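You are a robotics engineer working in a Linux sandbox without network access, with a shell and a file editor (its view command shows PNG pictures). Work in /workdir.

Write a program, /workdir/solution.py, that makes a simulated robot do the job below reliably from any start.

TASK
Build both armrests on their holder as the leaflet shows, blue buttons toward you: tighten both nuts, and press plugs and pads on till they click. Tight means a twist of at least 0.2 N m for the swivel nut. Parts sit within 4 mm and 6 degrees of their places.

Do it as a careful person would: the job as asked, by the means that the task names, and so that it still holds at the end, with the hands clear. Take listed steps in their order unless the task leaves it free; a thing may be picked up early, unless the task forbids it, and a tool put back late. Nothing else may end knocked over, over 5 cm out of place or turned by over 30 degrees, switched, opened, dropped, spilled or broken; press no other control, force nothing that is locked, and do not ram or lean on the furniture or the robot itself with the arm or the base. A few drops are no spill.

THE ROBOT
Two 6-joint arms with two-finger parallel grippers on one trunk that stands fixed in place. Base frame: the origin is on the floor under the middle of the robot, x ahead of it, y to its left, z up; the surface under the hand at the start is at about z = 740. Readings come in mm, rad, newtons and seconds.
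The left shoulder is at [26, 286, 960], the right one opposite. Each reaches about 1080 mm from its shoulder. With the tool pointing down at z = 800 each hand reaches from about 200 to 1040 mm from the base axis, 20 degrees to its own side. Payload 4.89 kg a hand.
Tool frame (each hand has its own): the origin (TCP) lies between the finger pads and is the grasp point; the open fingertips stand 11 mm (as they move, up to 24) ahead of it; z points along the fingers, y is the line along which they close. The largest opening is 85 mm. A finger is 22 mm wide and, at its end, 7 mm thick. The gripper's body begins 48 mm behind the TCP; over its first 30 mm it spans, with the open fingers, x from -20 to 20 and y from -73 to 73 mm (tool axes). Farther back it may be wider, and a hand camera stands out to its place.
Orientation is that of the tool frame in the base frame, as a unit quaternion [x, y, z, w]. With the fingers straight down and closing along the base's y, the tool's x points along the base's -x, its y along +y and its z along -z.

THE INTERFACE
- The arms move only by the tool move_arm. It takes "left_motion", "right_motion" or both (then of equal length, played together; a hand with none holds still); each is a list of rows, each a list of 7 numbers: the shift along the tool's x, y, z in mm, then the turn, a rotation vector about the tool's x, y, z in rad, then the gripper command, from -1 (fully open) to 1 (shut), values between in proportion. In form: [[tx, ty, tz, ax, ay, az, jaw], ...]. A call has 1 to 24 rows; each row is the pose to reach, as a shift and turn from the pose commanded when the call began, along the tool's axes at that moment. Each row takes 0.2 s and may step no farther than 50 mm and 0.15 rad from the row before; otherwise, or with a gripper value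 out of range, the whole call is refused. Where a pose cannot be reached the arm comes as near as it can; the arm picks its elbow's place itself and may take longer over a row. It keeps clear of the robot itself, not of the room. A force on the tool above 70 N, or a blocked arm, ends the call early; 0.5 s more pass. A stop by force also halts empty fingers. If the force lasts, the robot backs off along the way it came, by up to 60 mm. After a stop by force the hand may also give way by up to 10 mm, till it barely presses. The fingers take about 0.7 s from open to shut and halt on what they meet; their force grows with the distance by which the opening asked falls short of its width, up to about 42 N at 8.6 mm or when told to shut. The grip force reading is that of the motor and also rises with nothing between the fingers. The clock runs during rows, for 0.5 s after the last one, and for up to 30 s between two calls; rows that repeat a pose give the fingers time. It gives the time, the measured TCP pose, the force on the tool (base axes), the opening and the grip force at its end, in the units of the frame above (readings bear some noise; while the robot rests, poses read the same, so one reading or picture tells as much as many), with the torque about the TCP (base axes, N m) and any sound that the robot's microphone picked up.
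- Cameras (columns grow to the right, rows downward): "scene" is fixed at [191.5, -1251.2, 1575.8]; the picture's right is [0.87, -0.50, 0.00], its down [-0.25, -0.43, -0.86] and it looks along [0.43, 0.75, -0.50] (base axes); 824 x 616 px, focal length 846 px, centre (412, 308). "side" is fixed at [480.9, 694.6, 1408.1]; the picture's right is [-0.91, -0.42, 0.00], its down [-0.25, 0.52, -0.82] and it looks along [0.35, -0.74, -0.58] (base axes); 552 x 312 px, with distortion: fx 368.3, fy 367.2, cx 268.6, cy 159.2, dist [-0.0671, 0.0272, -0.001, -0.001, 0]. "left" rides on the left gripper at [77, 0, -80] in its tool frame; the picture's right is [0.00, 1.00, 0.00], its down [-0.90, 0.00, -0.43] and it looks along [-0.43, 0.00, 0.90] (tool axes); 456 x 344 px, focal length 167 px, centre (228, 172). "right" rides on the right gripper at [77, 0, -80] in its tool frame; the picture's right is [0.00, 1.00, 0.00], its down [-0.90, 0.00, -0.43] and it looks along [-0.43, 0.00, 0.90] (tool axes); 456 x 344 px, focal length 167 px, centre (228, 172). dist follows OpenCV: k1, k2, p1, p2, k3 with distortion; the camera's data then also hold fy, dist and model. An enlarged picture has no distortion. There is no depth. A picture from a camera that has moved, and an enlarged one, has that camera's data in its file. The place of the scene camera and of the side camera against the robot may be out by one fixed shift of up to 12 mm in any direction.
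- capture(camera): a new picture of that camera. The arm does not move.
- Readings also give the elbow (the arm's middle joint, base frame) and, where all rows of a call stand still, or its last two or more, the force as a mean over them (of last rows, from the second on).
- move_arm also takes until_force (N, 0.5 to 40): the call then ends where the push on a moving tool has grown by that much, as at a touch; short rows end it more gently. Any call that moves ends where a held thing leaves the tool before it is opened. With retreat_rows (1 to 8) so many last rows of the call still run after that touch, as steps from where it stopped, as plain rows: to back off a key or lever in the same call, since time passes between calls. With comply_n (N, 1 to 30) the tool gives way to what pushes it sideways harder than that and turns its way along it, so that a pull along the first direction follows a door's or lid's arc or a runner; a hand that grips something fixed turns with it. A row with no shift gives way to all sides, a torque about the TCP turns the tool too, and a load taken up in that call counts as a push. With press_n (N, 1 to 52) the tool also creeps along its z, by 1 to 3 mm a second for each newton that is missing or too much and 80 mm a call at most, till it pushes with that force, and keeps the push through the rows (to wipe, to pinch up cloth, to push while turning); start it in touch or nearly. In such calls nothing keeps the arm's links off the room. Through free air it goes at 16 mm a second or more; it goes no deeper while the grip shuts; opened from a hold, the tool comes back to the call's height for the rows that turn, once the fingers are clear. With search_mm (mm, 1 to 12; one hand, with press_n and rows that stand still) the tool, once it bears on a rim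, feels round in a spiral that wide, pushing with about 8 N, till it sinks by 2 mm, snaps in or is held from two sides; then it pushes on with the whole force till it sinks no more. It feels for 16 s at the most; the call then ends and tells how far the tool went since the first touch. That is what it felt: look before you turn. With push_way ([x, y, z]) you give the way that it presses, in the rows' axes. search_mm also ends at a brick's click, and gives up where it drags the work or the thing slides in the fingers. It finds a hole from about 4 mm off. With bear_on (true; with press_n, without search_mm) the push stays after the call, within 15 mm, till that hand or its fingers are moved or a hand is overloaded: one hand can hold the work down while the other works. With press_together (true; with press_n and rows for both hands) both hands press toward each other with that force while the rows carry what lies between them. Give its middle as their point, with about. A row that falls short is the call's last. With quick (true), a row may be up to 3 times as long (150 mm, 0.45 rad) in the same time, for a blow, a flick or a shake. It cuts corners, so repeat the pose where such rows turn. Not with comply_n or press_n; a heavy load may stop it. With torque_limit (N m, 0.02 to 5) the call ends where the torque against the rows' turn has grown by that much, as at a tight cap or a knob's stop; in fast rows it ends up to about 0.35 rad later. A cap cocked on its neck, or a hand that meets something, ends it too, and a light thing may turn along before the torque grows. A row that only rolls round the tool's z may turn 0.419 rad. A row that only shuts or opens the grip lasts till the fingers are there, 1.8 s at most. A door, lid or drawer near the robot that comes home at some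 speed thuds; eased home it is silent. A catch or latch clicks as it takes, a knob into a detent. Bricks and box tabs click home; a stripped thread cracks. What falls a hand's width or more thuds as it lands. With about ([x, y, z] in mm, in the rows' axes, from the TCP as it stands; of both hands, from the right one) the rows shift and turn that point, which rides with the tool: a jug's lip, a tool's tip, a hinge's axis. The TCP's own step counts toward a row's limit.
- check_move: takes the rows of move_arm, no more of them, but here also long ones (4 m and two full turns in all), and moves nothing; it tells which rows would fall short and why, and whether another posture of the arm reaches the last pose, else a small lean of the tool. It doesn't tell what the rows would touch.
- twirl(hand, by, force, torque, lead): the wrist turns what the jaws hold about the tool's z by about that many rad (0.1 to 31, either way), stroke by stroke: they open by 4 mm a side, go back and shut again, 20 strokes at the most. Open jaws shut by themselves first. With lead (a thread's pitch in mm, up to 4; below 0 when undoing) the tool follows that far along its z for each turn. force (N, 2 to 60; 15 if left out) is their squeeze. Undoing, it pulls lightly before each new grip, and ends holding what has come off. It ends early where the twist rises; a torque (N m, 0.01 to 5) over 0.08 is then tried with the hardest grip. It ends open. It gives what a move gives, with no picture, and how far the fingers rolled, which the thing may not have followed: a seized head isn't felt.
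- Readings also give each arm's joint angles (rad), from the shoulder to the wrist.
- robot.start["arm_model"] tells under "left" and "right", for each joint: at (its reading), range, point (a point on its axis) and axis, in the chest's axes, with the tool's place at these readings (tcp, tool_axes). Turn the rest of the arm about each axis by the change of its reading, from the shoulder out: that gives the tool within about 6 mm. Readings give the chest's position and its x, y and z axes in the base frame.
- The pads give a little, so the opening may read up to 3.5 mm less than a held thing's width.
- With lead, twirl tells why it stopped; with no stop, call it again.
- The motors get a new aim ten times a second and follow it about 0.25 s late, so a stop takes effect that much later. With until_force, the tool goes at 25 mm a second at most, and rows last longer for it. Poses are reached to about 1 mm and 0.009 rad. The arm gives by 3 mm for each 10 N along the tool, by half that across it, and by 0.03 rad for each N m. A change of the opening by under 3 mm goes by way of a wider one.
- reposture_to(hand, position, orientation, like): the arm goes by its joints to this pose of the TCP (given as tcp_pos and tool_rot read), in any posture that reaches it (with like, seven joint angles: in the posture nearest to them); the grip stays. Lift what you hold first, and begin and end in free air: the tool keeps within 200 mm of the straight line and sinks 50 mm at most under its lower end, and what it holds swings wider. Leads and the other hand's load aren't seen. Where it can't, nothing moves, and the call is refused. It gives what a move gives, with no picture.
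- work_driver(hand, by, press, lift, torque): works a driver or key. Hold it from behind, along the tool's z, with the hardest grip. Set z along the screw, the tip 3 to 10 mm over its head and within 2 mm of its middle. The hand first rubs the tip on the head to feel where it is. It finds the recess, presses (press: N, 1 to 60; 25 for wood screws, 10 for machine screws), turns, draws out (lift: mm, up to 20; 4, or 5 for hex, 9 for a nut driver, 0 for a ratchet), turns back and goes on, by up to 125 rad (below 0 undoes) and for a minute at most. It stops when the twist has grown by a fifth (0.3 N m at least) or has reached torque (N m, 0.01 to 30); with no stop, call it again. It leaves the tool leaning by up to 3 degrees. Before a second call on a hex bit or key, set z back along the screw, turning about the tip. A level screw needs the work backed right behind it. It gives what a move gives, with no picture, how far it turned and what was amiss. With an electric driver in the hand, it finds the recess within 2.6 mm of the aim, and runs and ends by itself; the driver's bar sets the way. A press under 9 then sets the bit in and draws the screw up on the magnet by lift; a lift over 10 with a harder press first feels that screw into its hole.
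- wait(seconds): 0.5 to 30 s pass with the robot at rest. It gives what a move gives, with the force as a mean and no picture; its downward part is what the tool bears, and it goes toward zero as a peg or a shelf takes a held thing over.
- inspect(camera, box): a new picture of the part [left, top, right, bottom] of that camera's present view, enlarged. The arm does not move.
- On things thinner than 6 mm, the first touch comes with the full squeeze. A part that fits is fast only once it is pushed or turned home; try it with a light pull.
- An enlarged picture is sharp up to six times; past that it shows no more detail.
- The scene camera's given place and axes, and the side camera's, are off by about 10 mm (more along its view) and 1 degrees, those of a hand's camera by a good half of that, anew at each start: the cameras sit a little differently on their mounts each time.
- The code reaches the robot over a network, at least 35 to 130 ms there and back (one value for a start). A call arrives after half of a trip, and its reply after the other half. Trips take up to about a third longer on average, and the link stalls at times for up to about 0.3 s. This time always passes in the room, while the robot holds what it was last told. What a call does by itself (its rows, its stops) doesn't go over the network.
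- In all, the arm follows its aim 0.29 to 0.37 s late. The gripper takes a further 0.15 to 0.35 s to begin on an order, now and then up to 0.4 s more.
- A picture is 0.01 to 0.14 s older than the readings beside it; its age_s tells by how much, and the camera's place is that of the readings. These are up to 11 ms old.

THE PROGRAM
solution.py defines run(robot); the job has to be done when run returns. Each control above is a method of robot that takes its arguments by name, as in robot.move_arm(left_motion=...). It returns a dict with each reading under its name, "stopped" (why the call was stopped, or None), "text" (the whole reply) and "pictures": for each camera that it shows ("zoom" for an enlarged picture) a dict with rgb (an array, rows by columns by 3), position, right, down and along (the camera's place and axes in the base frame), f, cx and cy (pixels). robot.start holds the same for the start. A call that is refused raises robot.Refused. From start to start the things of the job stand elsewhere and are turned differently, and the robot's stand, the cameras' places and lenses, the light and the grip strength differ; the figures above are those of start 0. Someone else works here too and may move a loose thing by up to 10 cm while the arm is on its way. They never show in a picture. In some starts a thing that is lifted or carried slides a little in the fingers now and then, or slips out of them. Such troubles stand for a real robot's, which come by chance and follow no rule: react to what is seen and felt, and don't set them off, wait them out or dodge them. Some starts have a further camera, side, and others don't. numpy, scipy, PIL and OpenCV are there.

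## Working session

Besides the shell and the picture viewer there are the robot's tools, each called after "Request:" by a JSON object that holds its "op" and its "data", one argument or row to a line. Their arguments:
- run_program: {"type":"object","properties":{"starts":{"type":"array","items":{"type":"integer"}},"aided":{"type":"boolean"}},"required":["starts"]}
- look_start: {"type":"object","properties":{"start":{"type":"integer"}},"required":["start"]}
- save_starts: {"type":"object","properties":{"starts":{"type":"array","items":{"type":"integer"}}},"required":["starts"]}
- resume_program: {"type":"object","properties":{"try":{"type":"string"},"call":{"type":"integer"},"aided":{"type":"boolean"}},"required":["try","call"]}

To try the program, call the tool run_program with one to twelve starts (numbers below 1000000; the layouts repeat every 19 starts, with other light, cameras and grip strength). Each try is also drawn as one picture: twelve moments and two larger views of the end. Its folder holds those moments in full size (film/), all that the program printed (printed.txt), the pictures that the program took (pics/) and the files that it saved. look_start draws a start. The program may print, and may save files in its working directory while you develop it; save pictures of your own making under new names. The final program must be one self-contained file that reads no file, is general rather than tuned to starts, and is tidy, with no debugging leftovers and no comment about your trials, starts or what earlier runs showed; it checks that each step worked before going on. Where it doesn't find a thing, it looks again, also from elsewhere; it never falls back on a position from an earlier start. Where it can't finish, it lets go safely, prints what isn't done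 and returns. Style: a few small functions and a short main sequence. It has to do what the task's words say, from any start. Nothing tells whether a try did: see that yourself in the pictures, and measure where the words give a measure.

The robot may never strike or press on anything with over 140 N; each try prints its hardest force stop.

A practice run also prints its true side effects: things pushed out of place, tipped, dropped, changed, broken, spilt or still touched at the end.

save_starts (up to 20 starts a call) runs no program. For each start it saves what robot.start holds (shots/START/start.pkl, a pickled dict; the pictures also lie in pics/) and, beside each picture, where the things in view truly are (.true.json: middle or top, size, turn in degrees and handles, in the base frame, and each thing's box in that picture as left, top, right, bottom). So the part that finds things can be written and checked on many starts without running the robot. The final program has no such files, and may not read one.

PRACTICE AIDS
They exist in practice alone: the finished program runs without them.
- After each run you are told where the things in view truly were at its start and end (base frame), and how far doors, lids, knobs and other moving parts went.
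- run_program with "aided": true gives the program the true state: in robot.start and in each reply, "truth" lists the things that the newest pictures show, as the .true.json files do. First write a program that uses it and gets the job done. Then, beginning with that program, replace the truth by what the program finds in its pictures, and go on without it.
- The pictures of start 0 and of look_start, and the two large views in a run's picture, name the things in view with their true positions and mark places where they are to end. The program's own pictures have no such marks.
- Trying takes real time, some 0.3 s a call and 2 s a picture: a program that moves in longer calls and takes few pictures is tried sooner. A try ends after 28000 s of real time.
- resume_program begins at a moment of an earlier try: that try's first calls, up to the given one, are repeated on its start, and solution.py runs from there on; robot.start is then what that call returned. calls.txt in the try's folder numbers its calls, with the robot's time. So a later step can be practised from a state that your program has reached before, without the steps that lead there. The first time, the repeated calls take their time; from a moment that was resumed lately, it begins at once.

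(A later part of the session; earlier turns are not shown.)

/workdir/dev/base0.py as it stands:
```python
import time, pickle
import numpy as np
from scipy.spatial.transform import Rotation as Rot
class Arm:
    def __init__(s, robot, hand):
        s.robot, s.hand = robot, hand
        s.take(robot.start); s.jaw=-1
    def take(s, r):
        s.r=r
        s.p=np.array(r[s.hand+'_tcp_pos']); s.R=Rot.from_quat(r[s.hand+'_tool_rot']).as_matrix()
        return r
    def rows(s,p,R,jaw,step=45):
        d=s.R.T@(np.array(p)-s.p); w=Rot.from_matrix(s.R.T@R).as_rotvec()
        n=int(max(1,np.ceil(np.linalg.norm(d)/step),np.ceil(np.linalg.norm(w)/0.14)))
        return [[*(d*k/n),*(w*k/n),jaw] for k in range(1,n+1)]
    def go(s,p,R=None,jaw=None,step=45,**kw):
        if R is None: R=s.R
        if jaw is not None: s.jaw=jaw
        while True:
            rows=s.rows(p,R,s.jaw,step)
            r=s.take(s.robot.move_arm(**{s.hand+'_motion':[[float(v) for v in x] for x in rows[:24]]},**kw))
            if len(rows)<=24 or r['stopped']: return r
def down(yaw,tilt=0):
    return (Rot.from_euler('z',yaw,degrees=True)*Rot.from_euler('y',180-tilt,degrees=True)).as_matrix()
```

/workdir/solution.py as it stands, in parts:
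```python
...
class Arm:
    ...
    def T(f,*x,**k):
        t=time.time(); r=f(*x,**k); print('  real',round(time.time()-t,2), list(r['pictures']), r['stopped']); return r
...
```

View /workdir/pics/a.png

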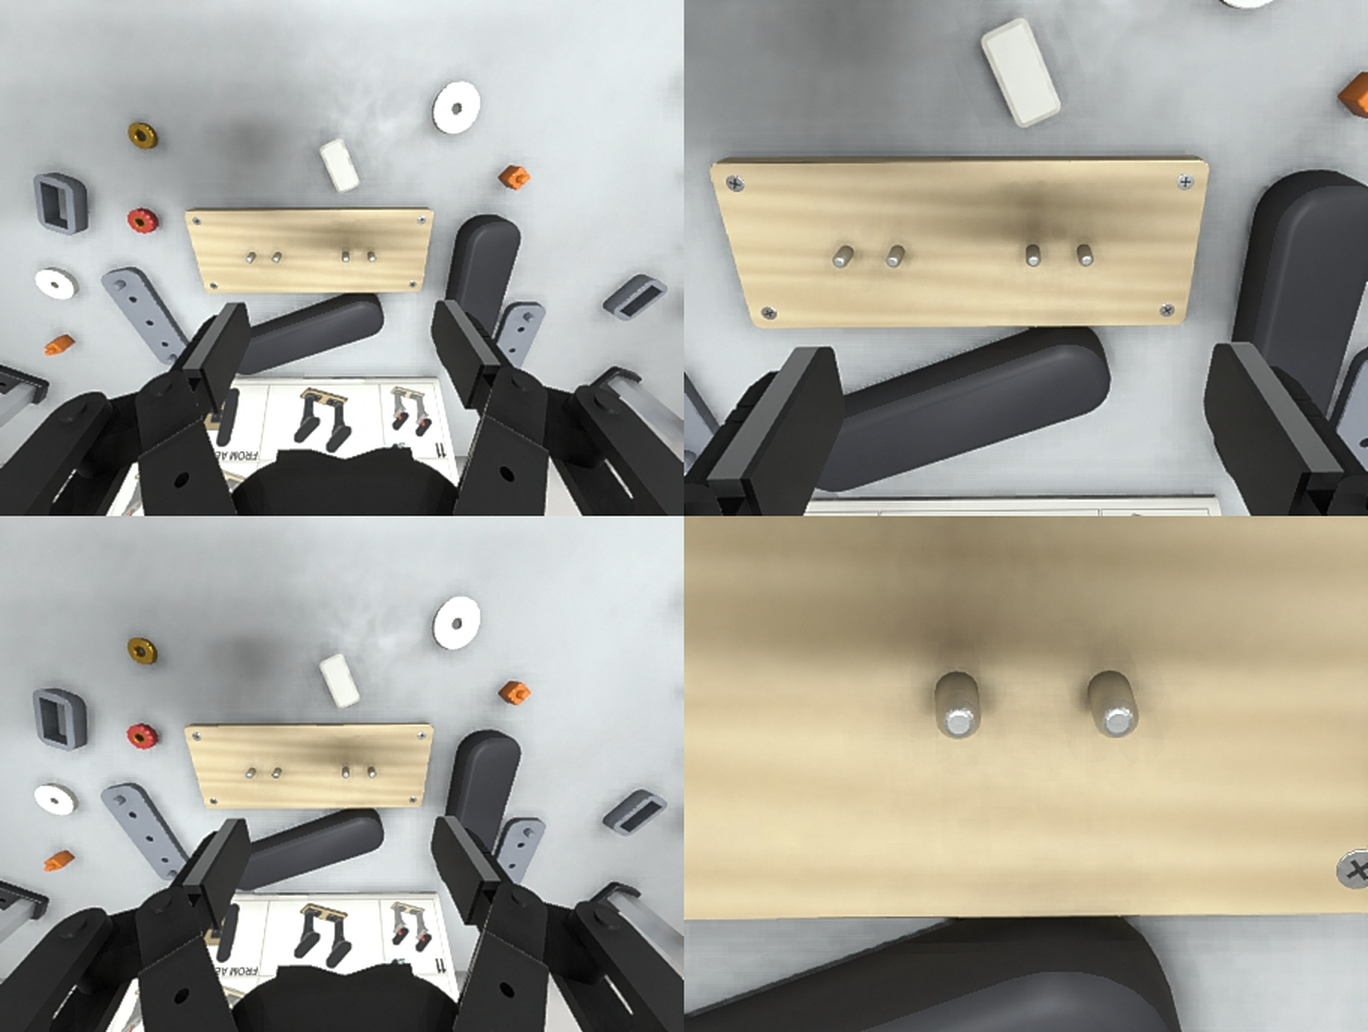

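```bash
cd /workdir; cat >> dev/base0.py <<'EOF'
CAM=np.array([77.,0,-80])
def project(pic,P):
    d=np.asarray(P,float)-pic['position']
    z=d@pic['along']
    return np.stack([pic['cx']+pic['f']*(d@pic['right'])/z,pic['cy']+pic['f']*(d@pic['down'])/z],-1)
def campic(a):
    s,c=0.4312,0.9022
    return dict(position=a.p+a.R@CAM,right=a.R@[0,1,0],down=a.R@[-c,0,-s],along=a.R@[-s,0,c],f=167.1,cx=228,cy=172)
def zoom(a,P,k):
    u,v=project(campic(a),P); w,h=228/k,172/k
    u=np.clip(u,w,456-w); v=np.clip(v,h,344-h)
    return a.robot.inspect(camera=a.hand,box=[float(u-w),float(v-h),float(u+w),float(v+h)])['pictures']['zoom']
def view(a,P,dist,yaw,tilt,off,k):
    """off: angle between tool z and the sight line"""
    R=down(yaw,tilt); o=np.radians(off)
    cam=np.array(P)-dist*(R@[-np.sin(o),0,np.cos(o)])
    p=cam-R@CAM
    a.go(p,R)
    return zoom(a,P,k)
EOF
cat dev/base0.py > solution.py; cat >> solution.py <<'EOF'
def run(robot):
    a=Arm(robot,'right')
    out={}
    H=[790,-165,752]
    for i,(yaw,tilt,off,d) in enumerate([(0,0,10,260),(60,0,10,260),(120,0,20,260),(0,20,20,260),(-60,0,20,260),(-120,0,0,260),(-60,-15,0,260),(0,0,30,330)]):
        out['holder',i]=view(a,H,d,yaw,tilt,off,1.8)
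    for name,P,k in [('plug',[688,-95,760],4.5),('spacer',[682,-310,748],6),('nut',[752,-308,754],6),('collar',[744,-409,756],3.5),('disc',[839,-464,748],4.5),('plate',[895,-370,750],1.8),('latch',[929,-498,760],5),('pad',[890,-160,770],1.3)]:
        for i,(yaw,tilt,off) in enumerate([(0,0,0),(0,10,30),(50,5,35)]):
            out[name,i]=view(a,P,190,yaw,tilt,off,k)
    a.go([800,-450,1000],down(0))
    for i,(yaw,tilt,off) in enumerate([(0,0,0),(0,10,30),(-50,5,35)]):
        out['sleeve',i]=view(a,[856,-697,850],220,yaw,tilt,off,2)
    a.go([850,-600,1000],down(0))
    for i,(yaw,tilt,off) in enumerate([(0,20,0),(0,25,20),(20,25,30)]):
        out['column',i]=view(a,[1006,-614,800],260,yaw,tilt,off,2.2)
    pickle.dump(out,open('views.pkl','wb'))
    a.go([700,-400,950],down(0))
    for row in [(0,0,0)]*3+[(0.5,0,0)]*5+[(-0.5,0,0)]*5+[(0,0.5,0)]*4+[(0,-0.5,0)]*4+[(0,0,10)]*3:
        r=robot.move_arm(right_motion=[[*row,0,0,0,-1]]); print(row,r['right_tcp_pos'],r['right_tool_rot'],r['t'])
EOF
```

```text
(no output)
```

Request:
{"op": "run_program", "data": {
  "starts": [0]
}}

```text
start 0: the program ran to its end; ended at 110 s after 103 calls; force stops 0; side effects: none; picture: runs/005_start0/film.png
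truly, at the start (base frame, mm): armrest column middle [1041.0, 284.0, 796.0], turned 158.0 degrees; guide collar middle [864.0, 235.0, 748.0], turned 62.0 degrees; armrest sleeve middle [854.0, 348.0, 821.0], turned 2.0 degrees; swivel latch middle [719.0, 41.0, 753.0], turned 51.0 degrees; swivel disc middle [661.0, -26.0, 744.0], turned 126.0 degrees; swivel plate middle [948.0, 107.0, 749.0], turned -91.0 degrees; brass spacer middle [710.0, 231.0, 744.0], turned -167.0 degrees; armrest column middle [1006.0, -614.0, 796.0], turned 54.0 degrees; guide collar middle [744.0, -409.0, 748.0], turned 68.0 degrees; armrest sleeve middle [856.0, -697.0, 821.0], turned 54.0 degrees; swivel latch middle [929.0, -498.0, 753.0], turned 110.0 degrees; swivel disc middle [839.0, -464.0, 744.0], turned -144.0 degrees; swivel plate middle [895.0, -370.0, 749.0], turned 103.0 degrees; brass spacer middle [682.0, -310.0, 744.0], turned 3.0 degrees; glide plug middle [630.0, 201.0, 750.0], turned -161.0 degrees; swivel nut middle [773.0, 281.0, 747.0], turned -164.0 degrees
truly, at the end (base frame, mm): armrest column middle [1041.0, 284.0, 796.0], turned 158.0 degrees; guide collar middle [864.0, 235.0, 748.0], turned 62.0 degrees; armrest sleeve middle [854.0, 348.0, 821.0], turned 2.0 degrees; swivel latch middle [719.0, 41.0, 753.0], turned 51.0 degrees; swivel disc middle [661.0, -26.0, 744.0], turned 126.0 degrees; swivel plate middle [948.0, 107.0, 749.0], turned -91.0 degrees; brass spacer middle [710.0, 231.0, 744.0], turned -167.0 degrees; armrest column middle [1006.0, -614.0, 796.0], turned 54.0 degrees; guide collar middle [744.0, -409.0, 748.0], turned 68.0 degrees; armrest sleeve middle [856.0, -697.0, 821.0], turned 54.0 degrees; swivel latch middle [929.0,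 -498.0, 753.0], turned 110.0 degrees; swivel disc middle [839.0, -464.0, 744.0], turned -144.0 degrees; swivel plate middle [895.0, -370.0, 749.0], turned 103.0 degrees; brass spacer middle [682.0, -310.0, 744.0], turned 3.0 degrees; glide plug middle [630.0, 201.0, 750.0], turned -161.0 degrees; swivel nut middle [773.0, 281.0, 747.0], turned -164.0 degrees
(0, 0, 0) [698.7, -401.6, 949.6] [-0.003, 1.0, -0.002, 0.001] 90.2
(0, 0, 0) [698.7, -401.6, 949.6] [-0.003, 1.0, -0.002, 0.001] 91.0
(0, 0, 0) [698.7, -401.6, 949.6] [-0.003, 1.0, -0.002, 0.001] 91.9
(0.5, 0, 0) [698.7, -401.6, 949.6] [-0.003, 1.0, -0.002, 0.001] 92.8
(0.5, 0, 0) [698.7, -401.6, 949.6] [-0.003, 1.0, -0.002, 0.001] 93.7
(0.5, 0, 0) [698.7, -401.6, 949.6] [-0.003, 1.0, -0.002, 0.001] 94.5
(0.5, 0, 0) [698.3, -402.2, 949.7] [-0.003, 1.0, -0.002, 0.001] 95.4
(0.5, 0, 0) [698.3, -402.2, 949.7] [-0.003, 1.0, -0.002, 0.001] 96.3
(-0.5, 0, 0) [698.3, -402.2, 949.7] [-0.003, 1.0, -0.002, 0.001] 97.2
(-0.5, 0, 0) [698.6, -401.6, 949.7] [-0.002, 1.0, -0.002, 0.001] 98.0
(-0.5, 0, 0) [698.6, -401.6, 949.7] [-0.003, 1.0, -0.002, 0.001] 98.9
(-0.5, 0, 0) [699.9, -401.9, 949.9] [-0.003, 1.0, -0.002, 0.001] 99.8
(-0.5, 0, 0) [700.1, -401.2, 949.7] [-0.003, 1.0, -0.002, 0.001] 100.6
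(0, 0.5, 0) [700.1, -401.2, 949.7] [-0.003, 1.0, -0.002, 0.001] 101.5
(0, 0.5, 0) [700.5, -400.4, 949.8] [-0.003, 1.0, -0.002, 0.001] 102.4
(0, 0.5, 0) [700.5, -400.4, 949.8] [-0.003, 1.0, -0.002, 0.001] 103.3
(0, 0.5, 0) [700.5, -400.4, 949.8] [-0.003, 1.0, -0.002, 0.001] 104.1
(0, -0.5, 0) [700.5, -400.4, 949.8] [-0.003, 1.0, -0.002, 0.001] 105.0
(0, -0.5, 0) [700.5, -400.4, 949.8] [-0.003, 1.0, -0.002, 0.001] 105.9
(0, -0.5, 0) [700.3, -401.1, 949.6] [-0.003, 1.0, -0.002, 0.001] 106.7
(0, -0.5, 0) [700.3, -401.1, 949.6] [-0.003, 1.0, -0.002, 0.001] 107.6
(0, 0, 10) [699.4, -402.0, 940.7] [-0.002, 1.0, -0.002, 0.001] 108.5
(0, 0, 10) [699.8, -402.0, 930.7] [-0.003, 1.0, -0.002, 0.001] 109.4
(0, 0, 10) [700.7, -402.2, 920.7] [-0.003, 1.0, -0.002, 0.001] 110.2
```

```bash
cd /workdir; ls runs; cat runs/004*/printed.txt; ls runs/004*
```

```text
002_start0
003_start0
005_start0cat: 'runs/004*/printed.txt': No such file or directory
ls: cannot access 'runs/004*': No such file or directory
```

```bash
cd /workdir; ls runs/005_start0; cat > dev/sheet.py <<'EOF'
import numpy as np, cv2
def sheet(imgs,path,cols=3,scale=1.0,labels=None):
    h=max(i.shape[0] for i in imgs); w=max(i.shape[1] for i in imgs)
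    rows=(len(imgs)+cols-1)//cols
    S=np.zeros((rows*h,cols*w,3),np.uint8)
    for k,i in enumerate(imgs):
        y,x=(k//cols)*h,(k%cols)*w
        S[y:y+i.shape[0],x:x+i.shape[1]]=i if i.ndim==3 else i[...,None]
        if labels: cv2.putText(S,str(labels[k]),(x+4,y+16),0,0.5,(255,0,255),1,cv2.LINE_AA)
    if scale!=1: S=cv2.resize(S,None,fx=scale,fy=scale,interpolation=cv2.INTER_AREA if scale<1 else cv2.INTER_CUBIC)
    cv2.imwrite(path,S[...,::-1])
EOF
python3 - <<'EOF'
import sys; sys.path.insert(0,'/workdir/dev')
import pickle; from sheet import sheet
V=pickle.load(open('/workdir/runs/005_start0/views.pkl','rb'))
K=list(V)
sheet([V[k]['rgb'] for k in K[:8]],'/workdir/pics/a.png',4,1,K[:8])
sheet([V[k]['rgb'] for k in K[8:23]],'/workdir/pics/b.png',3,1,K[8:23])
sheet([V[k]['rgb'] for k in K[23:]],'/workdir/pics/c.png',3,1,K[23:])
EOF
```

```text
calls.txt
film
film.png
pics
printed.txt
solution.py
views.pkl
```

View /workdir/pics/a.png

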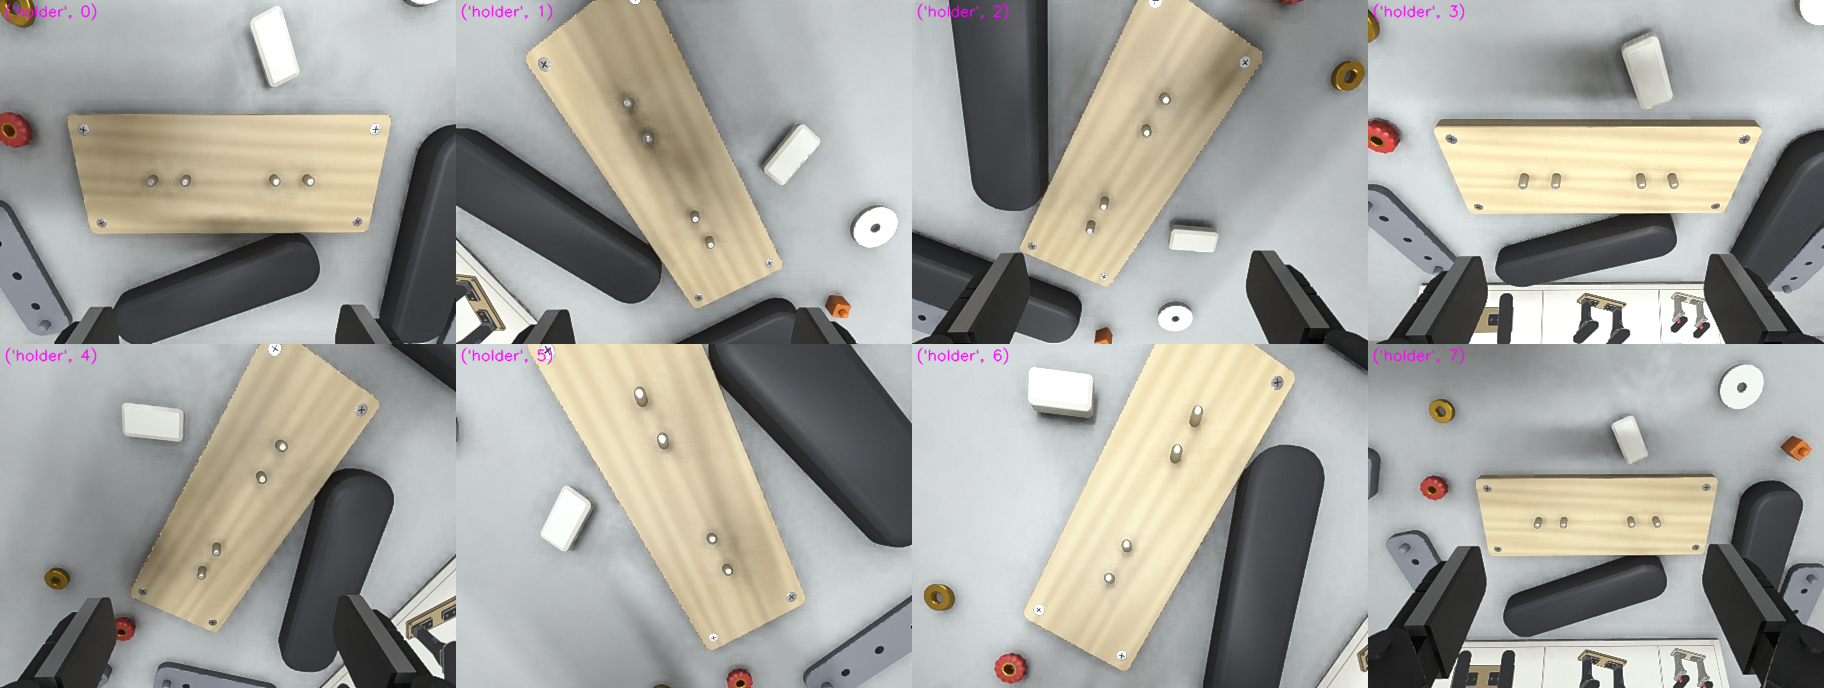

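View /workdir/pics/b.png

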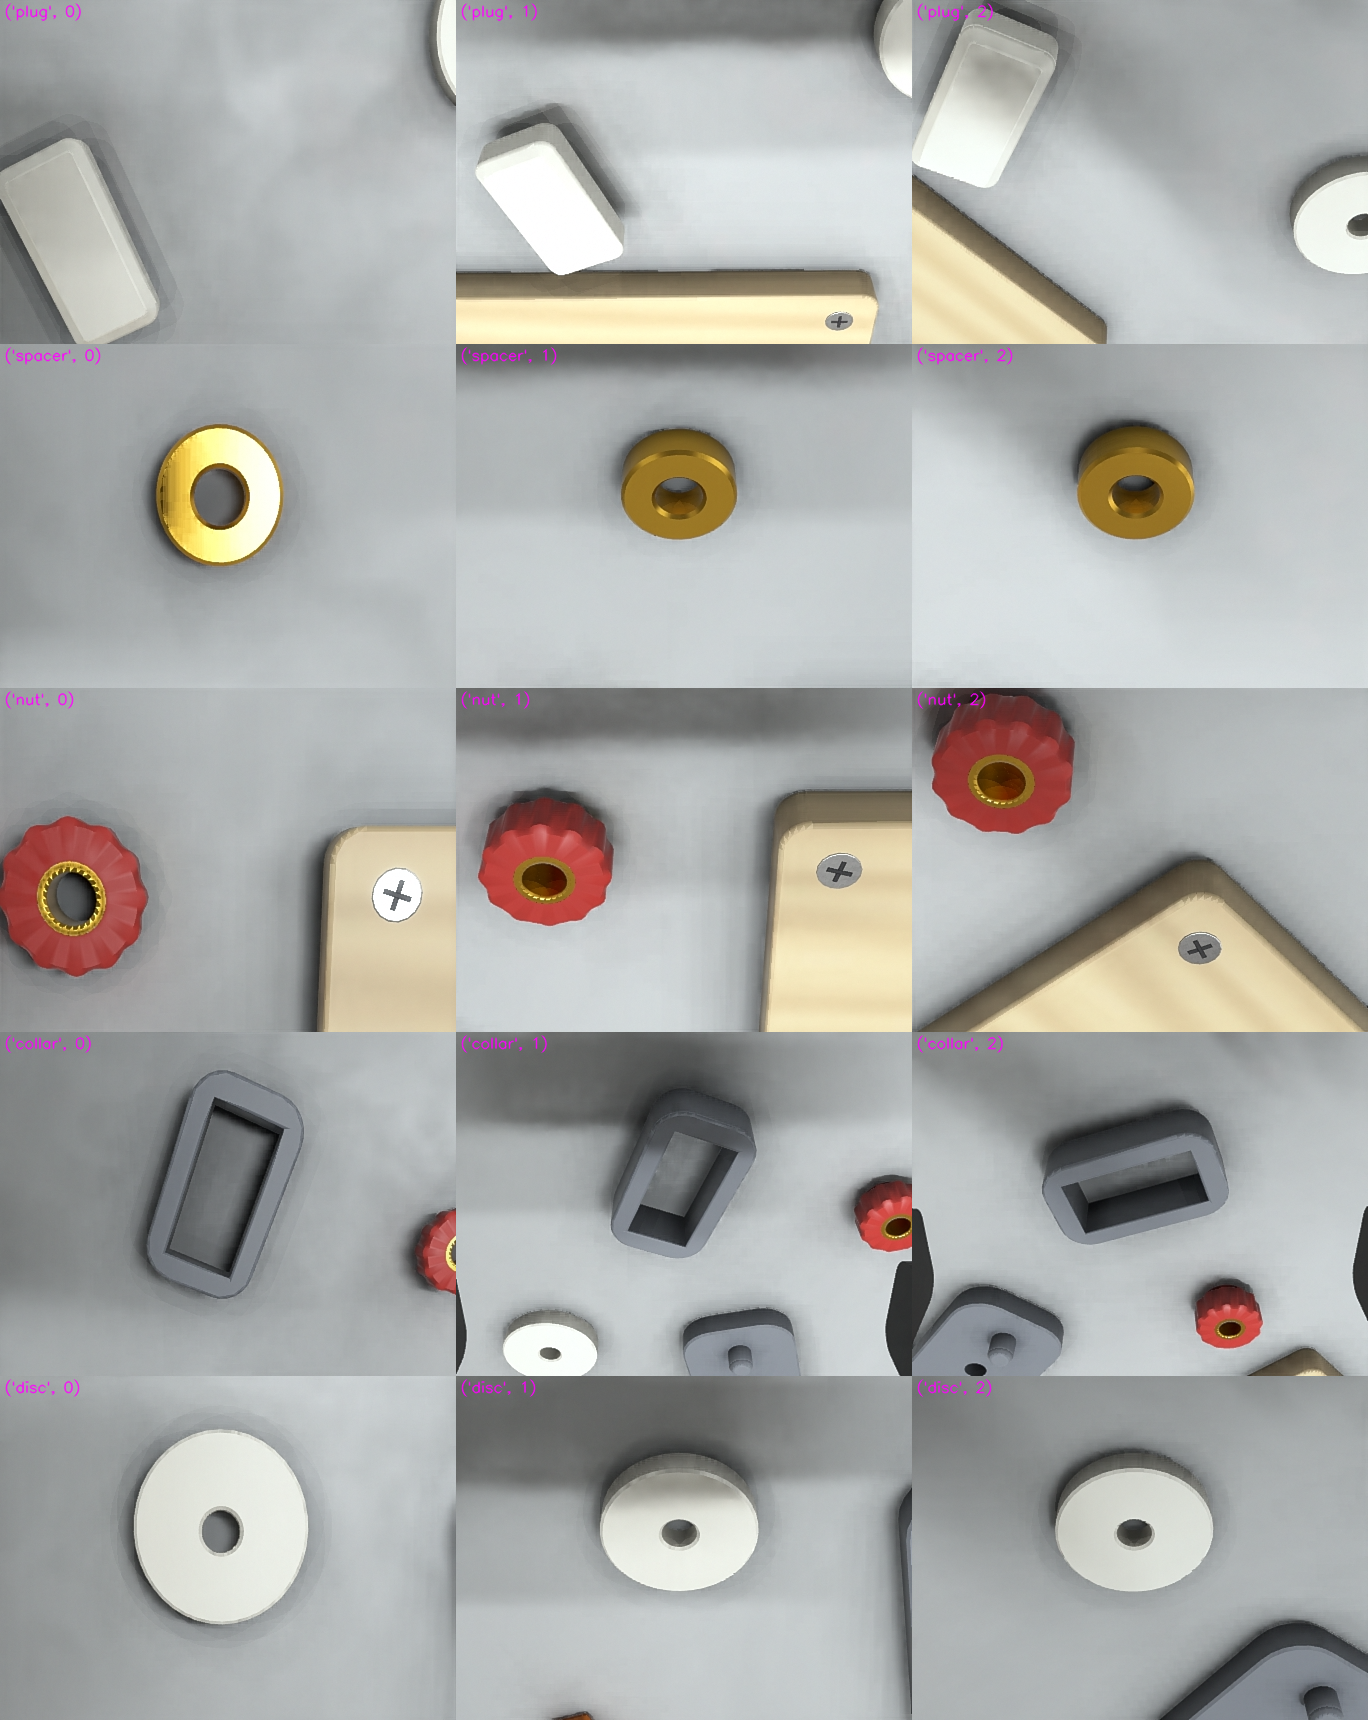

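View /workdir/pics/c.png

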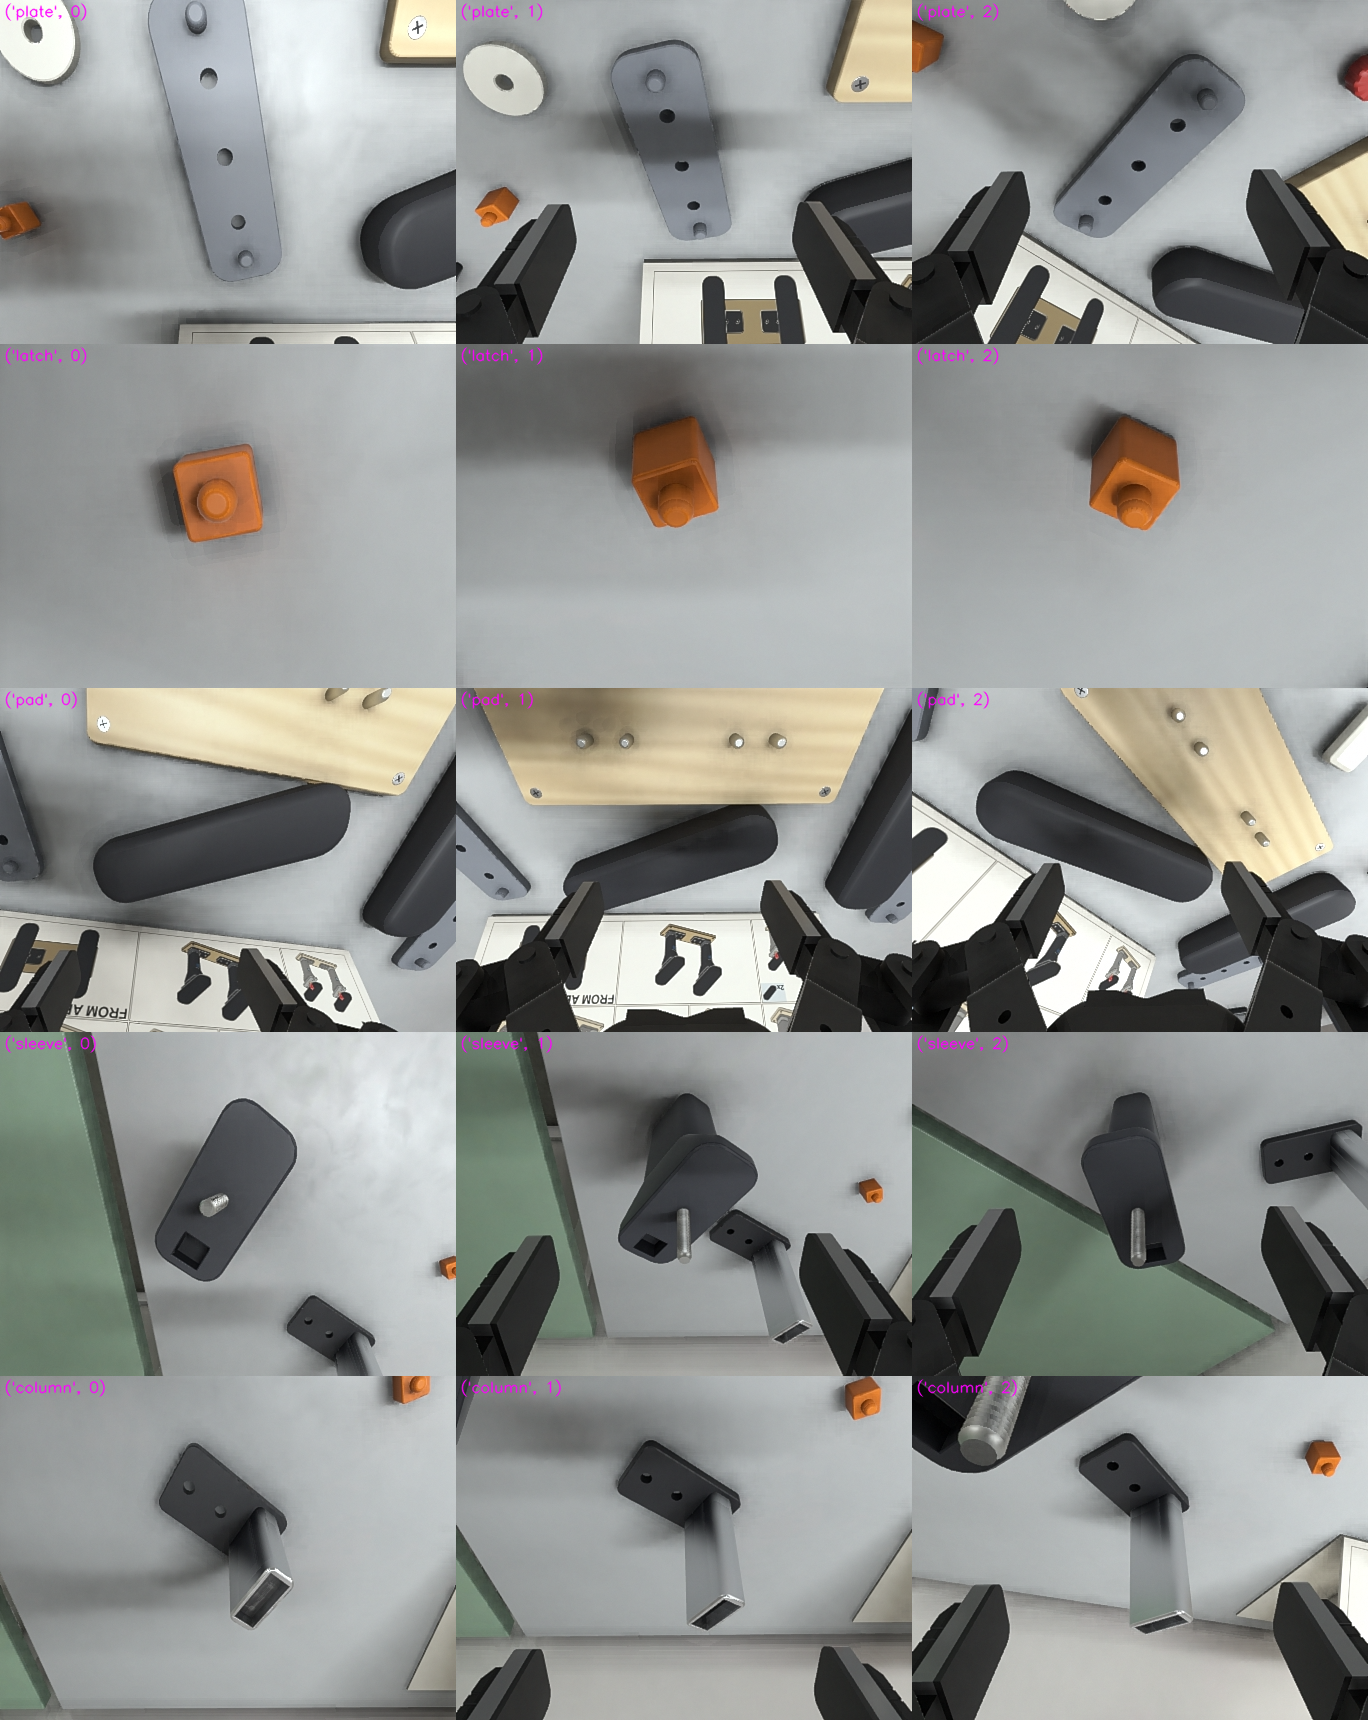

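```bash
cd /workdir; cat > dev/cam.py <<'EOF'
import numpy as np, cv2
from scipy.spatial.transform import Rotation as Rot
class View:
    def __init__(s,pic,fix=np.zeros(6)):
        M=np.array([pic['right'],pic['down'],pic['along']])
        M=Rot.from_matrix(M).as_matrix()
        s.C=pic['position']+fix[:3]@M; s.M=Rot.from_rotvec(fix[3:]).as_matrix()@M
        s.f=pic['f']; s.c=np.array([pic['cx'],pic['cy']])-0.5; s.rgb=pic['rgb']
    def project(s,P):
        q=(np.asarray(P,float)-s.C)@s.M.T
        return s.c+s.f*q[...,:2]/q[...,2:]
    def back(s,uv,z):
        uv=np.asarray(uv,float)
        d=np.concatenate([(uv-s.c)/s.f,np.ones(uv.shape[:-1]+(1,))],-1)@s.M
        return s.C+d*((z-s.C[2])/d[...,2:])
    def ortho(s,centre,z,half,res,yaw=0):
        """image axes: right=local x, up=local y"""
        hx,hy=half if np.ndim(half) else (half,half)
        X,Y=np.meshgrid(np.arange(-hx,hx+1e-6,res),-np.arange(-hy,hy+1e-6,res))
        c,n=np.cos(np.radians(yaw)),np.sin(np.radians(yaw))
        P=np.stack([centre[0]+c*X-n*Y,centre[1]+n*X+c*Y,np.full_like(X,z)],-1)
        uv=s.project(P).astype(np.float32)
        return cv2.remap(s.rgb,uv[...,0],uv[...,1],cv2.INTER_CUBIC)
EOF
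cat > dev/ba0.py <<'EOF'
import sys; sys.path.insert(0,'/workdir/dev')
import pickle; from sheet import sheet; from cam import *
from scipy.optimize import least_squares
np.set_printoptions(precision=3,suppress=True,linewidth=150)
V=pickle.load(open('/workdir/runs/005_start0/views.pkl','rb'))
v0=View(V['holder',0])
S=v0.back([(83,129),(375,129),(357,222),(101,222)],752); print(S)
keys=[('holder',i) for i in range(8)]+[('nut',0),('nut',1),('nut',2),('plug',1),('pad',0),('pad',1),('pad',2),('plate',0),('plate',1)]
fix=np.zeros(6)
def centre(view,P,rad):
    res=0.1
    o=view.ortho(P,P[2],rad+6,res).astype(np.float32)
    # radial symmetric edge of r=4
    gx=cv2.Sobel(cv2.GaussianBlur(o,(0,0),2),-1,1,0); gy=cv2.Sobel(cv2.GaussianBlur(o,(0,0),2),-1,0,1)
    best=None
    Z=((gx+1j*gy)**2).sum(-1); Z=Z/np.sqrt(np.abs(Z)+1)
    k=np.arange(-50,51); X,Y=np.meshgrid(k,k); r=np.hypot(X,Y)
    K=np.exp(-0.5*((r-39)/2.5)**2)*((X+1j*Y)/(r+1e-9))**2
    sc=cv2.filter2D(Z.real.astype(np.float32),-1,K.real.astype(np.float32))+cv2.filter2D(Z.imag.astype(np.float32),-1,K.imag.astype(np.float32))
    sc[:55]=0;sc[-55:]=0;sc[:,:55]=0;sc[:,-55:]=0
    y,x=np.unravel_index(sc.argmax(),sc.shape); n=(o.shape[0]-1)/2
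    return P+np.array([(x-n)*res,-(y-n)*res,0])
for it,rad in enumerate((12,4,2)):
    obs=[]
    for k in (keys[:8] if it==0 else keys):
        v=View(V[k],fix)
        for j in range(4):
            u=v.project(S[j])
            if 12<u[0]<444 and 12<u[1]<332:
                obs.append((k,j,v.project(centre(v,S[j],rad))))
    def res(x):
        out=[]
        vs={k:View(V[k],x[:6]) for k in keys}
        for k,j,u in obs:
            P=x[6:].reshape(4,3)[j]; v=vs[k]
            out+=list((v.project(P)-u)*((P-v.C)@v.M[2])/v.f)
        return np.array(out)
    r=least_squares(res,np.r_[fix,S.ravel()],loss='soft_l1',f_scale=0.3,x_scale=[1,1,1,.005,.005,.005]+[1]*12)
    fix=r.x[:6]; S=r.x[6:].reshape(4,3)
    print(fix[:3],np.degrees(fix[3:]),'\n',S, np.median(np.abs(r.fun)))
for (k,j,u),e in zip(obs,r.fun.reshape(-1,2)): print(k,j,e)
print([np.linalg.norm(S[i]-S[i-1]) for i in range(4)])
print(np.sqrt(np.diag(np.linalg.inv(r.jac.T@r.jac)))*0.15)
np.save('/workdir/dev/fix0r.npy',fix)
EOF
python3 dev/ba0.py
```

```text
[[ 757.356 -278.283  752.   ]
 [ 757.603  -49.161  752.   ]
 [ 834.609  -49.158  752.   ]
 [ 834.395 -278.191  752.   ]]
[-1.691  3.264 -0.669] [ 0.245 -0.877 -0.378] 
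 [[ 761.287 -276.224  751.585]
 [ 761.279  -44.756  752.509]
 [ 839.65   -43.932  751.721]
 [ 839.448 -276.619  751.289]] 0.16859847412485512
[-1.788  3.057 -0.426] [ 0.284 -0.907 -0.402] 
 [[ 761.284 -276.097  751.66 ]
 [ 761.431  -44.142  751.687]
 [ 839.626  -43.972  751.749]
 [ 839.352 -276.36   751.492]] 0.15879709004905934
[-1.78   3.006 -0.283] [ 0.281 -0.906 -0.401] 
 [[ 761.284 -276.083  751.529]
 [ 761.413  -44.142  751.563]
 [ 839.628  -44.006  751.659]
 [ 839.348 -276.334  751.371]] 0.16343375589193226
('holder', 0) 0 [-0.863  0.219]
('holder', 0) 1 [0.587 0.092]
('holder', 0) 2 [0.088 0.026]
('holder', 0) 3 [-0.148 -0.274]
('holder', 1) 1 [-0.305 -0.405]
('holder', 1) 2 [-0.202 -0.085]
('holder', 1) 3 [0.518 0.093]
('holder', 2) 0 [-0.005  0.015]
('holder', 2) 1 [-0.217  0.026]
('holder', 2) 2 [-0.088  0.16 ]
('holder', 3) 0 [ 0.39  -0.039]
('holder', 3) 1 [ 0.139 -0.3  ]
('holder', 3) 2 [ 0.024 -0.06 ]
('holder', 3) 3 [0.079 0.184]
('holder', 4) 0 [-0.153 -0.147]
('holder', 4) 2 [-0.056  0.281]
('holder', 4) 3 [-0.198  0.461]
('holder', 5) 0 [0.307 0.148]
('holder', 5) 3 [ 0.079 -0.885]
('holder', 6) 0 [-0.408 -0.084]
('holder', 6) 2 [-0.247 -0.128]
('holder', 6) 3 [0.247 0.604]
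('holder', 7) 0 [0.404 0.01 ]
('holder', 7) 1 [-0.819 -0.353]
('holder', 7) 2 [ 0.298 -0.035]
('holder', 7) 3 [0.009 0.024]
('nut', 0) 0 [ 0.411 -0.002]
('nut', 1) 0 [-0.085 -0.009]
('nut', 2) 0 [-0.258 -0.104]
('plug', 1) 1 [-0.118  0.127]
('pad', 0) 2 [0.08  1.144]
('pad', 0) 3 [ 0.019 -0.271]
('pad', 1) 2 [-0.269  0.188]
('pad', 1) 3 [0.172 0.167]
('pad', 2) 1 [0.1   0.355]
('pad', 2) 2 [ 2.343 -0.62 ]
('plate', 0) 3 [ 0.038 -0.02 ]
('plate', 1) 3 [-0.311 -0.395]
[np.float64(78.06490957811198), np.float64(231.9414168500543), np.float64(78.21473086427855), np.float64(232.32910023452854)]
[0.19  0.241 0.256 0.001 0.001 0.    0.071 0.074 0.266 0.097 0.125 0.276 0.087 0.121 0.267 0.076 0.073 0.289]
```

```bash
cd /workdir; cat >> dev/ba0.py <<'EOF'
# per view free pose
S0=np.array([[761.3,-276.1,751.5],[761.4,-44.1,751.5],[839.4,-44.1,751.5],[839.3,-276.1,751.5]])
for k in keys[:8]:
    o=[(j,u) for kk,j,u in obs if kk==k]
    if len(o)<3: continue
    def res(x):
        v=View(V[k],fix); v.C=v.C+x
        return np.concatenate([(v.project(S0[j])-u)*((S0[j]-v.C)@v.M[2])/v.f for j,u in o])
    r=least_squares(res,np.zeros(3)); print(k,r.x,r.fun,V[k]['age_s'],V[k]['position'])
EOF
python3 dev/ba0.py | tail -8
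cat > dev/orth0.py <<'EOF'
import sys; sys.path.insert(0,'/workdir/dev')
import pickle; from sheet import sheet; from cam import *
V=pickle.load(open('/workdir/runs/005_start0/views.pkl','rb'))
fix=np.load('/workdir/dev/fix0r.npy')
def grid(o,half,res,step):
    o=o.copy(); hx,hy=half if np.ndim(half) else (half,half)
    for x in np.arange(-(hx//step)*step,hx+1e-6,step):
        c=int(round((x+hx)/res)); o[::4,c]=(255,0,255) if x else (0,255,0); cv2.putText(o,f'{x:.0f}',(c+1,10),0,0.35,(255,0,0))
    for y in np.arange(-(hy//step)*step,hy+1e-6,step):
        c=int(round((hy-y)/res)); o[c,::4]=(255,0,255) if y else (0,255,0); cv2.putText(o,f'{y:.0f}',(1,c-1),0,0.35,(255,0,0))
    return o
def show(items,path,cols):
    ims=[];lab=[]
    for k,c,z,half,res,yaw,step in items:
        o=View(V[k],fix).ortho(c,z,half,res,yaw)
        o=np.clip((o/255.)**0.7*255,0,255).astype(np.uint8)
        ims.append(grid(o,half,res,step)); lab.append(f'    {k} {z}')
    sheet(ims,path,cols,1,lab)
if __name__=='__main__':
    it=[]
    for i in range(3): it.append((('collar',i),(744,-409),756,35,0.125,68,5))
    for i in range(3): it.append((('spacer',i),(682,-310),748,14,0.05,0,2))
    for i in range(3): it.append((('disc',i),(839,-464),748,28,0.1,0,5))
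    show(it,'/workdir/pics/a.png',3)
EOF
python3 dev/orth0.py
```

```text
[0.19  0.241 0.256 0.001 0.001 0.    0.071 0.074 0.266 0.097 0.125 0.276 0.087 0.121 0.267 0.076 0.073 0.289]
('holder', 0) [-0.168 -0.077  0.58 ] [-0.511  0.38   0.377  0.22  -0.218 -0.282  0.352 -0.319] 0.045 [ 744.1 -164.5 1006.8]
('holder', 1) [ 0.025  0.189 -1.103] [-0.044 -0.059 -0.061  0.133  0.104 -0.074] 0.037 [ 767.3 -203.3 1006.5]
('holder', 2) [-0.018  0.051 -0.037] [ 0.013 -0.069 -0.215 -0.     0.201  0.069] 0.029 [ 834.8 -243.6  994.1]
('holder', 3) [ 0.072  0.199 -0.265] [ 0.078  0.05   0.087 -0.255 -0.147 -0.185 -0.018  0.39 ] 0.023 [ 622.  -165.8  949.5]
('holder', 4) [-0.057 -0.299 -0.13 ] [ 0.003 -0.263 -0.062 -0.007  0.06   0.271] 0.025 [745.1 -86.9 995. ]
('holder', 6) [-0.138 -0.193  0.054] [-0.166 -0.166 -0.364 -0.131  0.529  0.297] 0.039 [ 823.9 -223.1 1000.5]
('holder', 7) [ 0.277  0.014 -0.774] [ 0.102  0.091 -0.495 -0.317  0.458 -0.078 -0.065  0.303] 0.021 [ 624.3 -165.3 1038.4]
```

View /workdir/pics/a.png

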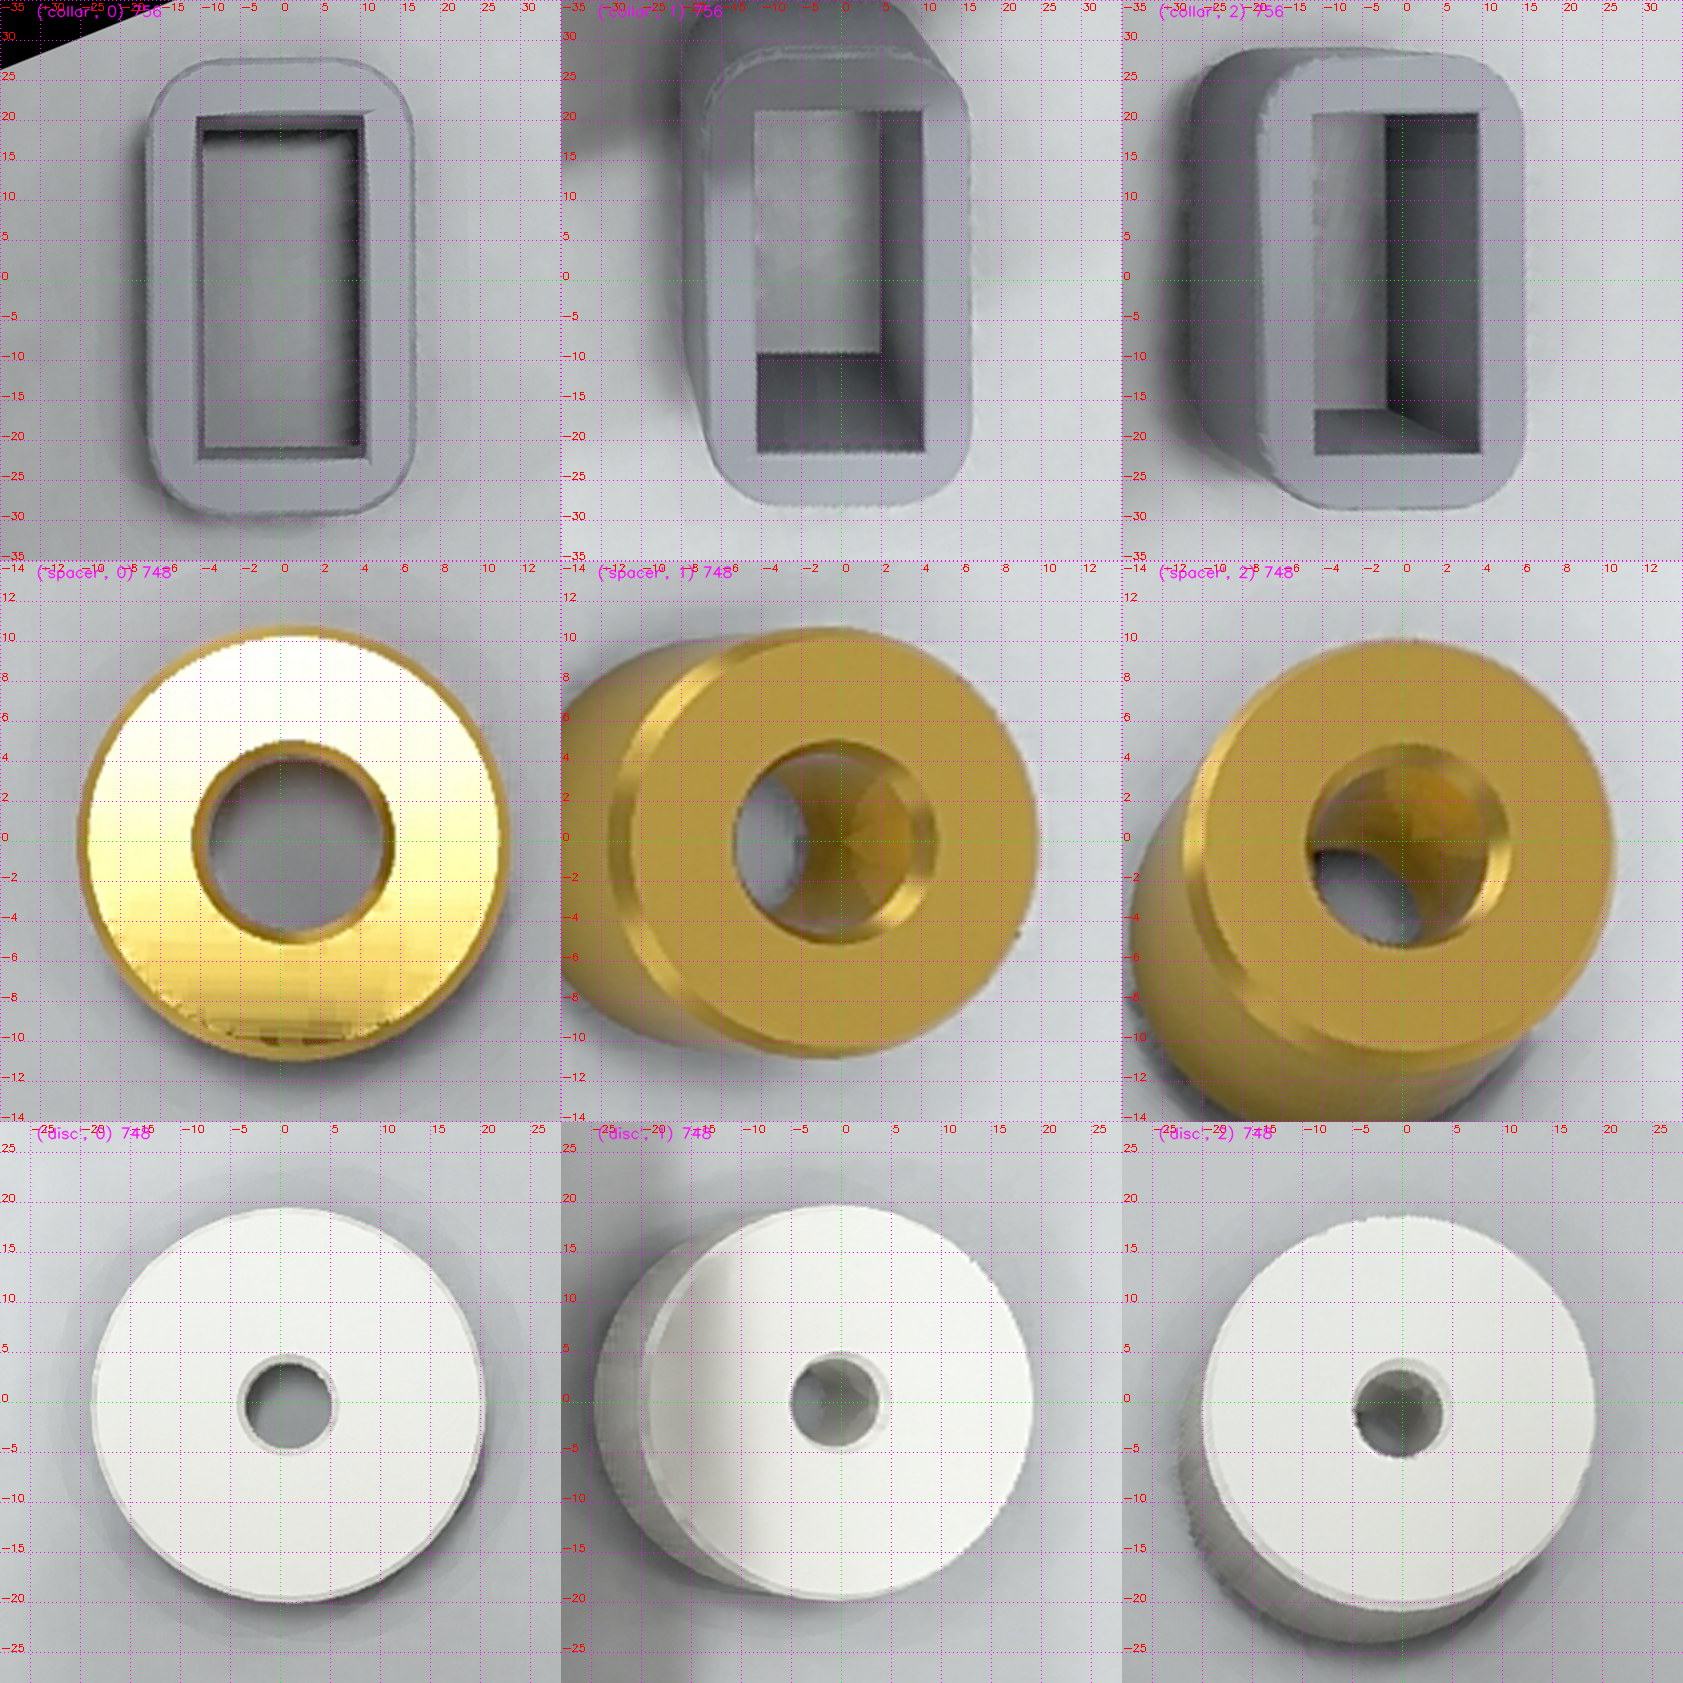

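```bash
cd /workdir; cat > dev/o1.py <<'EOF'
from orth0 import *
it=[]
for i in range(3): it.append((('plug',i),(706,-145),761,28,0.1,-155+180,5))
for i in range(3): it.append((('nut',i),(752,-346),754,28,0.1,0,5))
for i in range(3): it.append((('latch',i),(929,-498),760,14,0.05,110,2))
show(it,'/workdir/pics/a.png',3)
it=[]
for i in range(3): it.append((('plate',i),(895,-370),748,(35,85),0.2,103,5))
for i in range(3): it.append((('sleeve',i),(856,-697),866,(35,85),0.2,54,5))
show(it,'/workdir/pics/b.png',6)
it=[]
for i in range(3): it.append((('column',i),(1006,-614),748,(55,35),0.2,54,5))
for i in range(3): it.append((('column',i),(1006,-614),852,(55,35),0.2,54,5))
for i in (0,3,7): it.append((('holder',i),(800,-160),752,(137,87),0.5,90,10))
for i in range(3): it.append((('pad',i),(890,-160),768,(137,87),0.5,110,10))
show(it,'/workdir/pics/c.png',3)
EOF
cd dev; python3 o1.py
```

```text
(no output)
```

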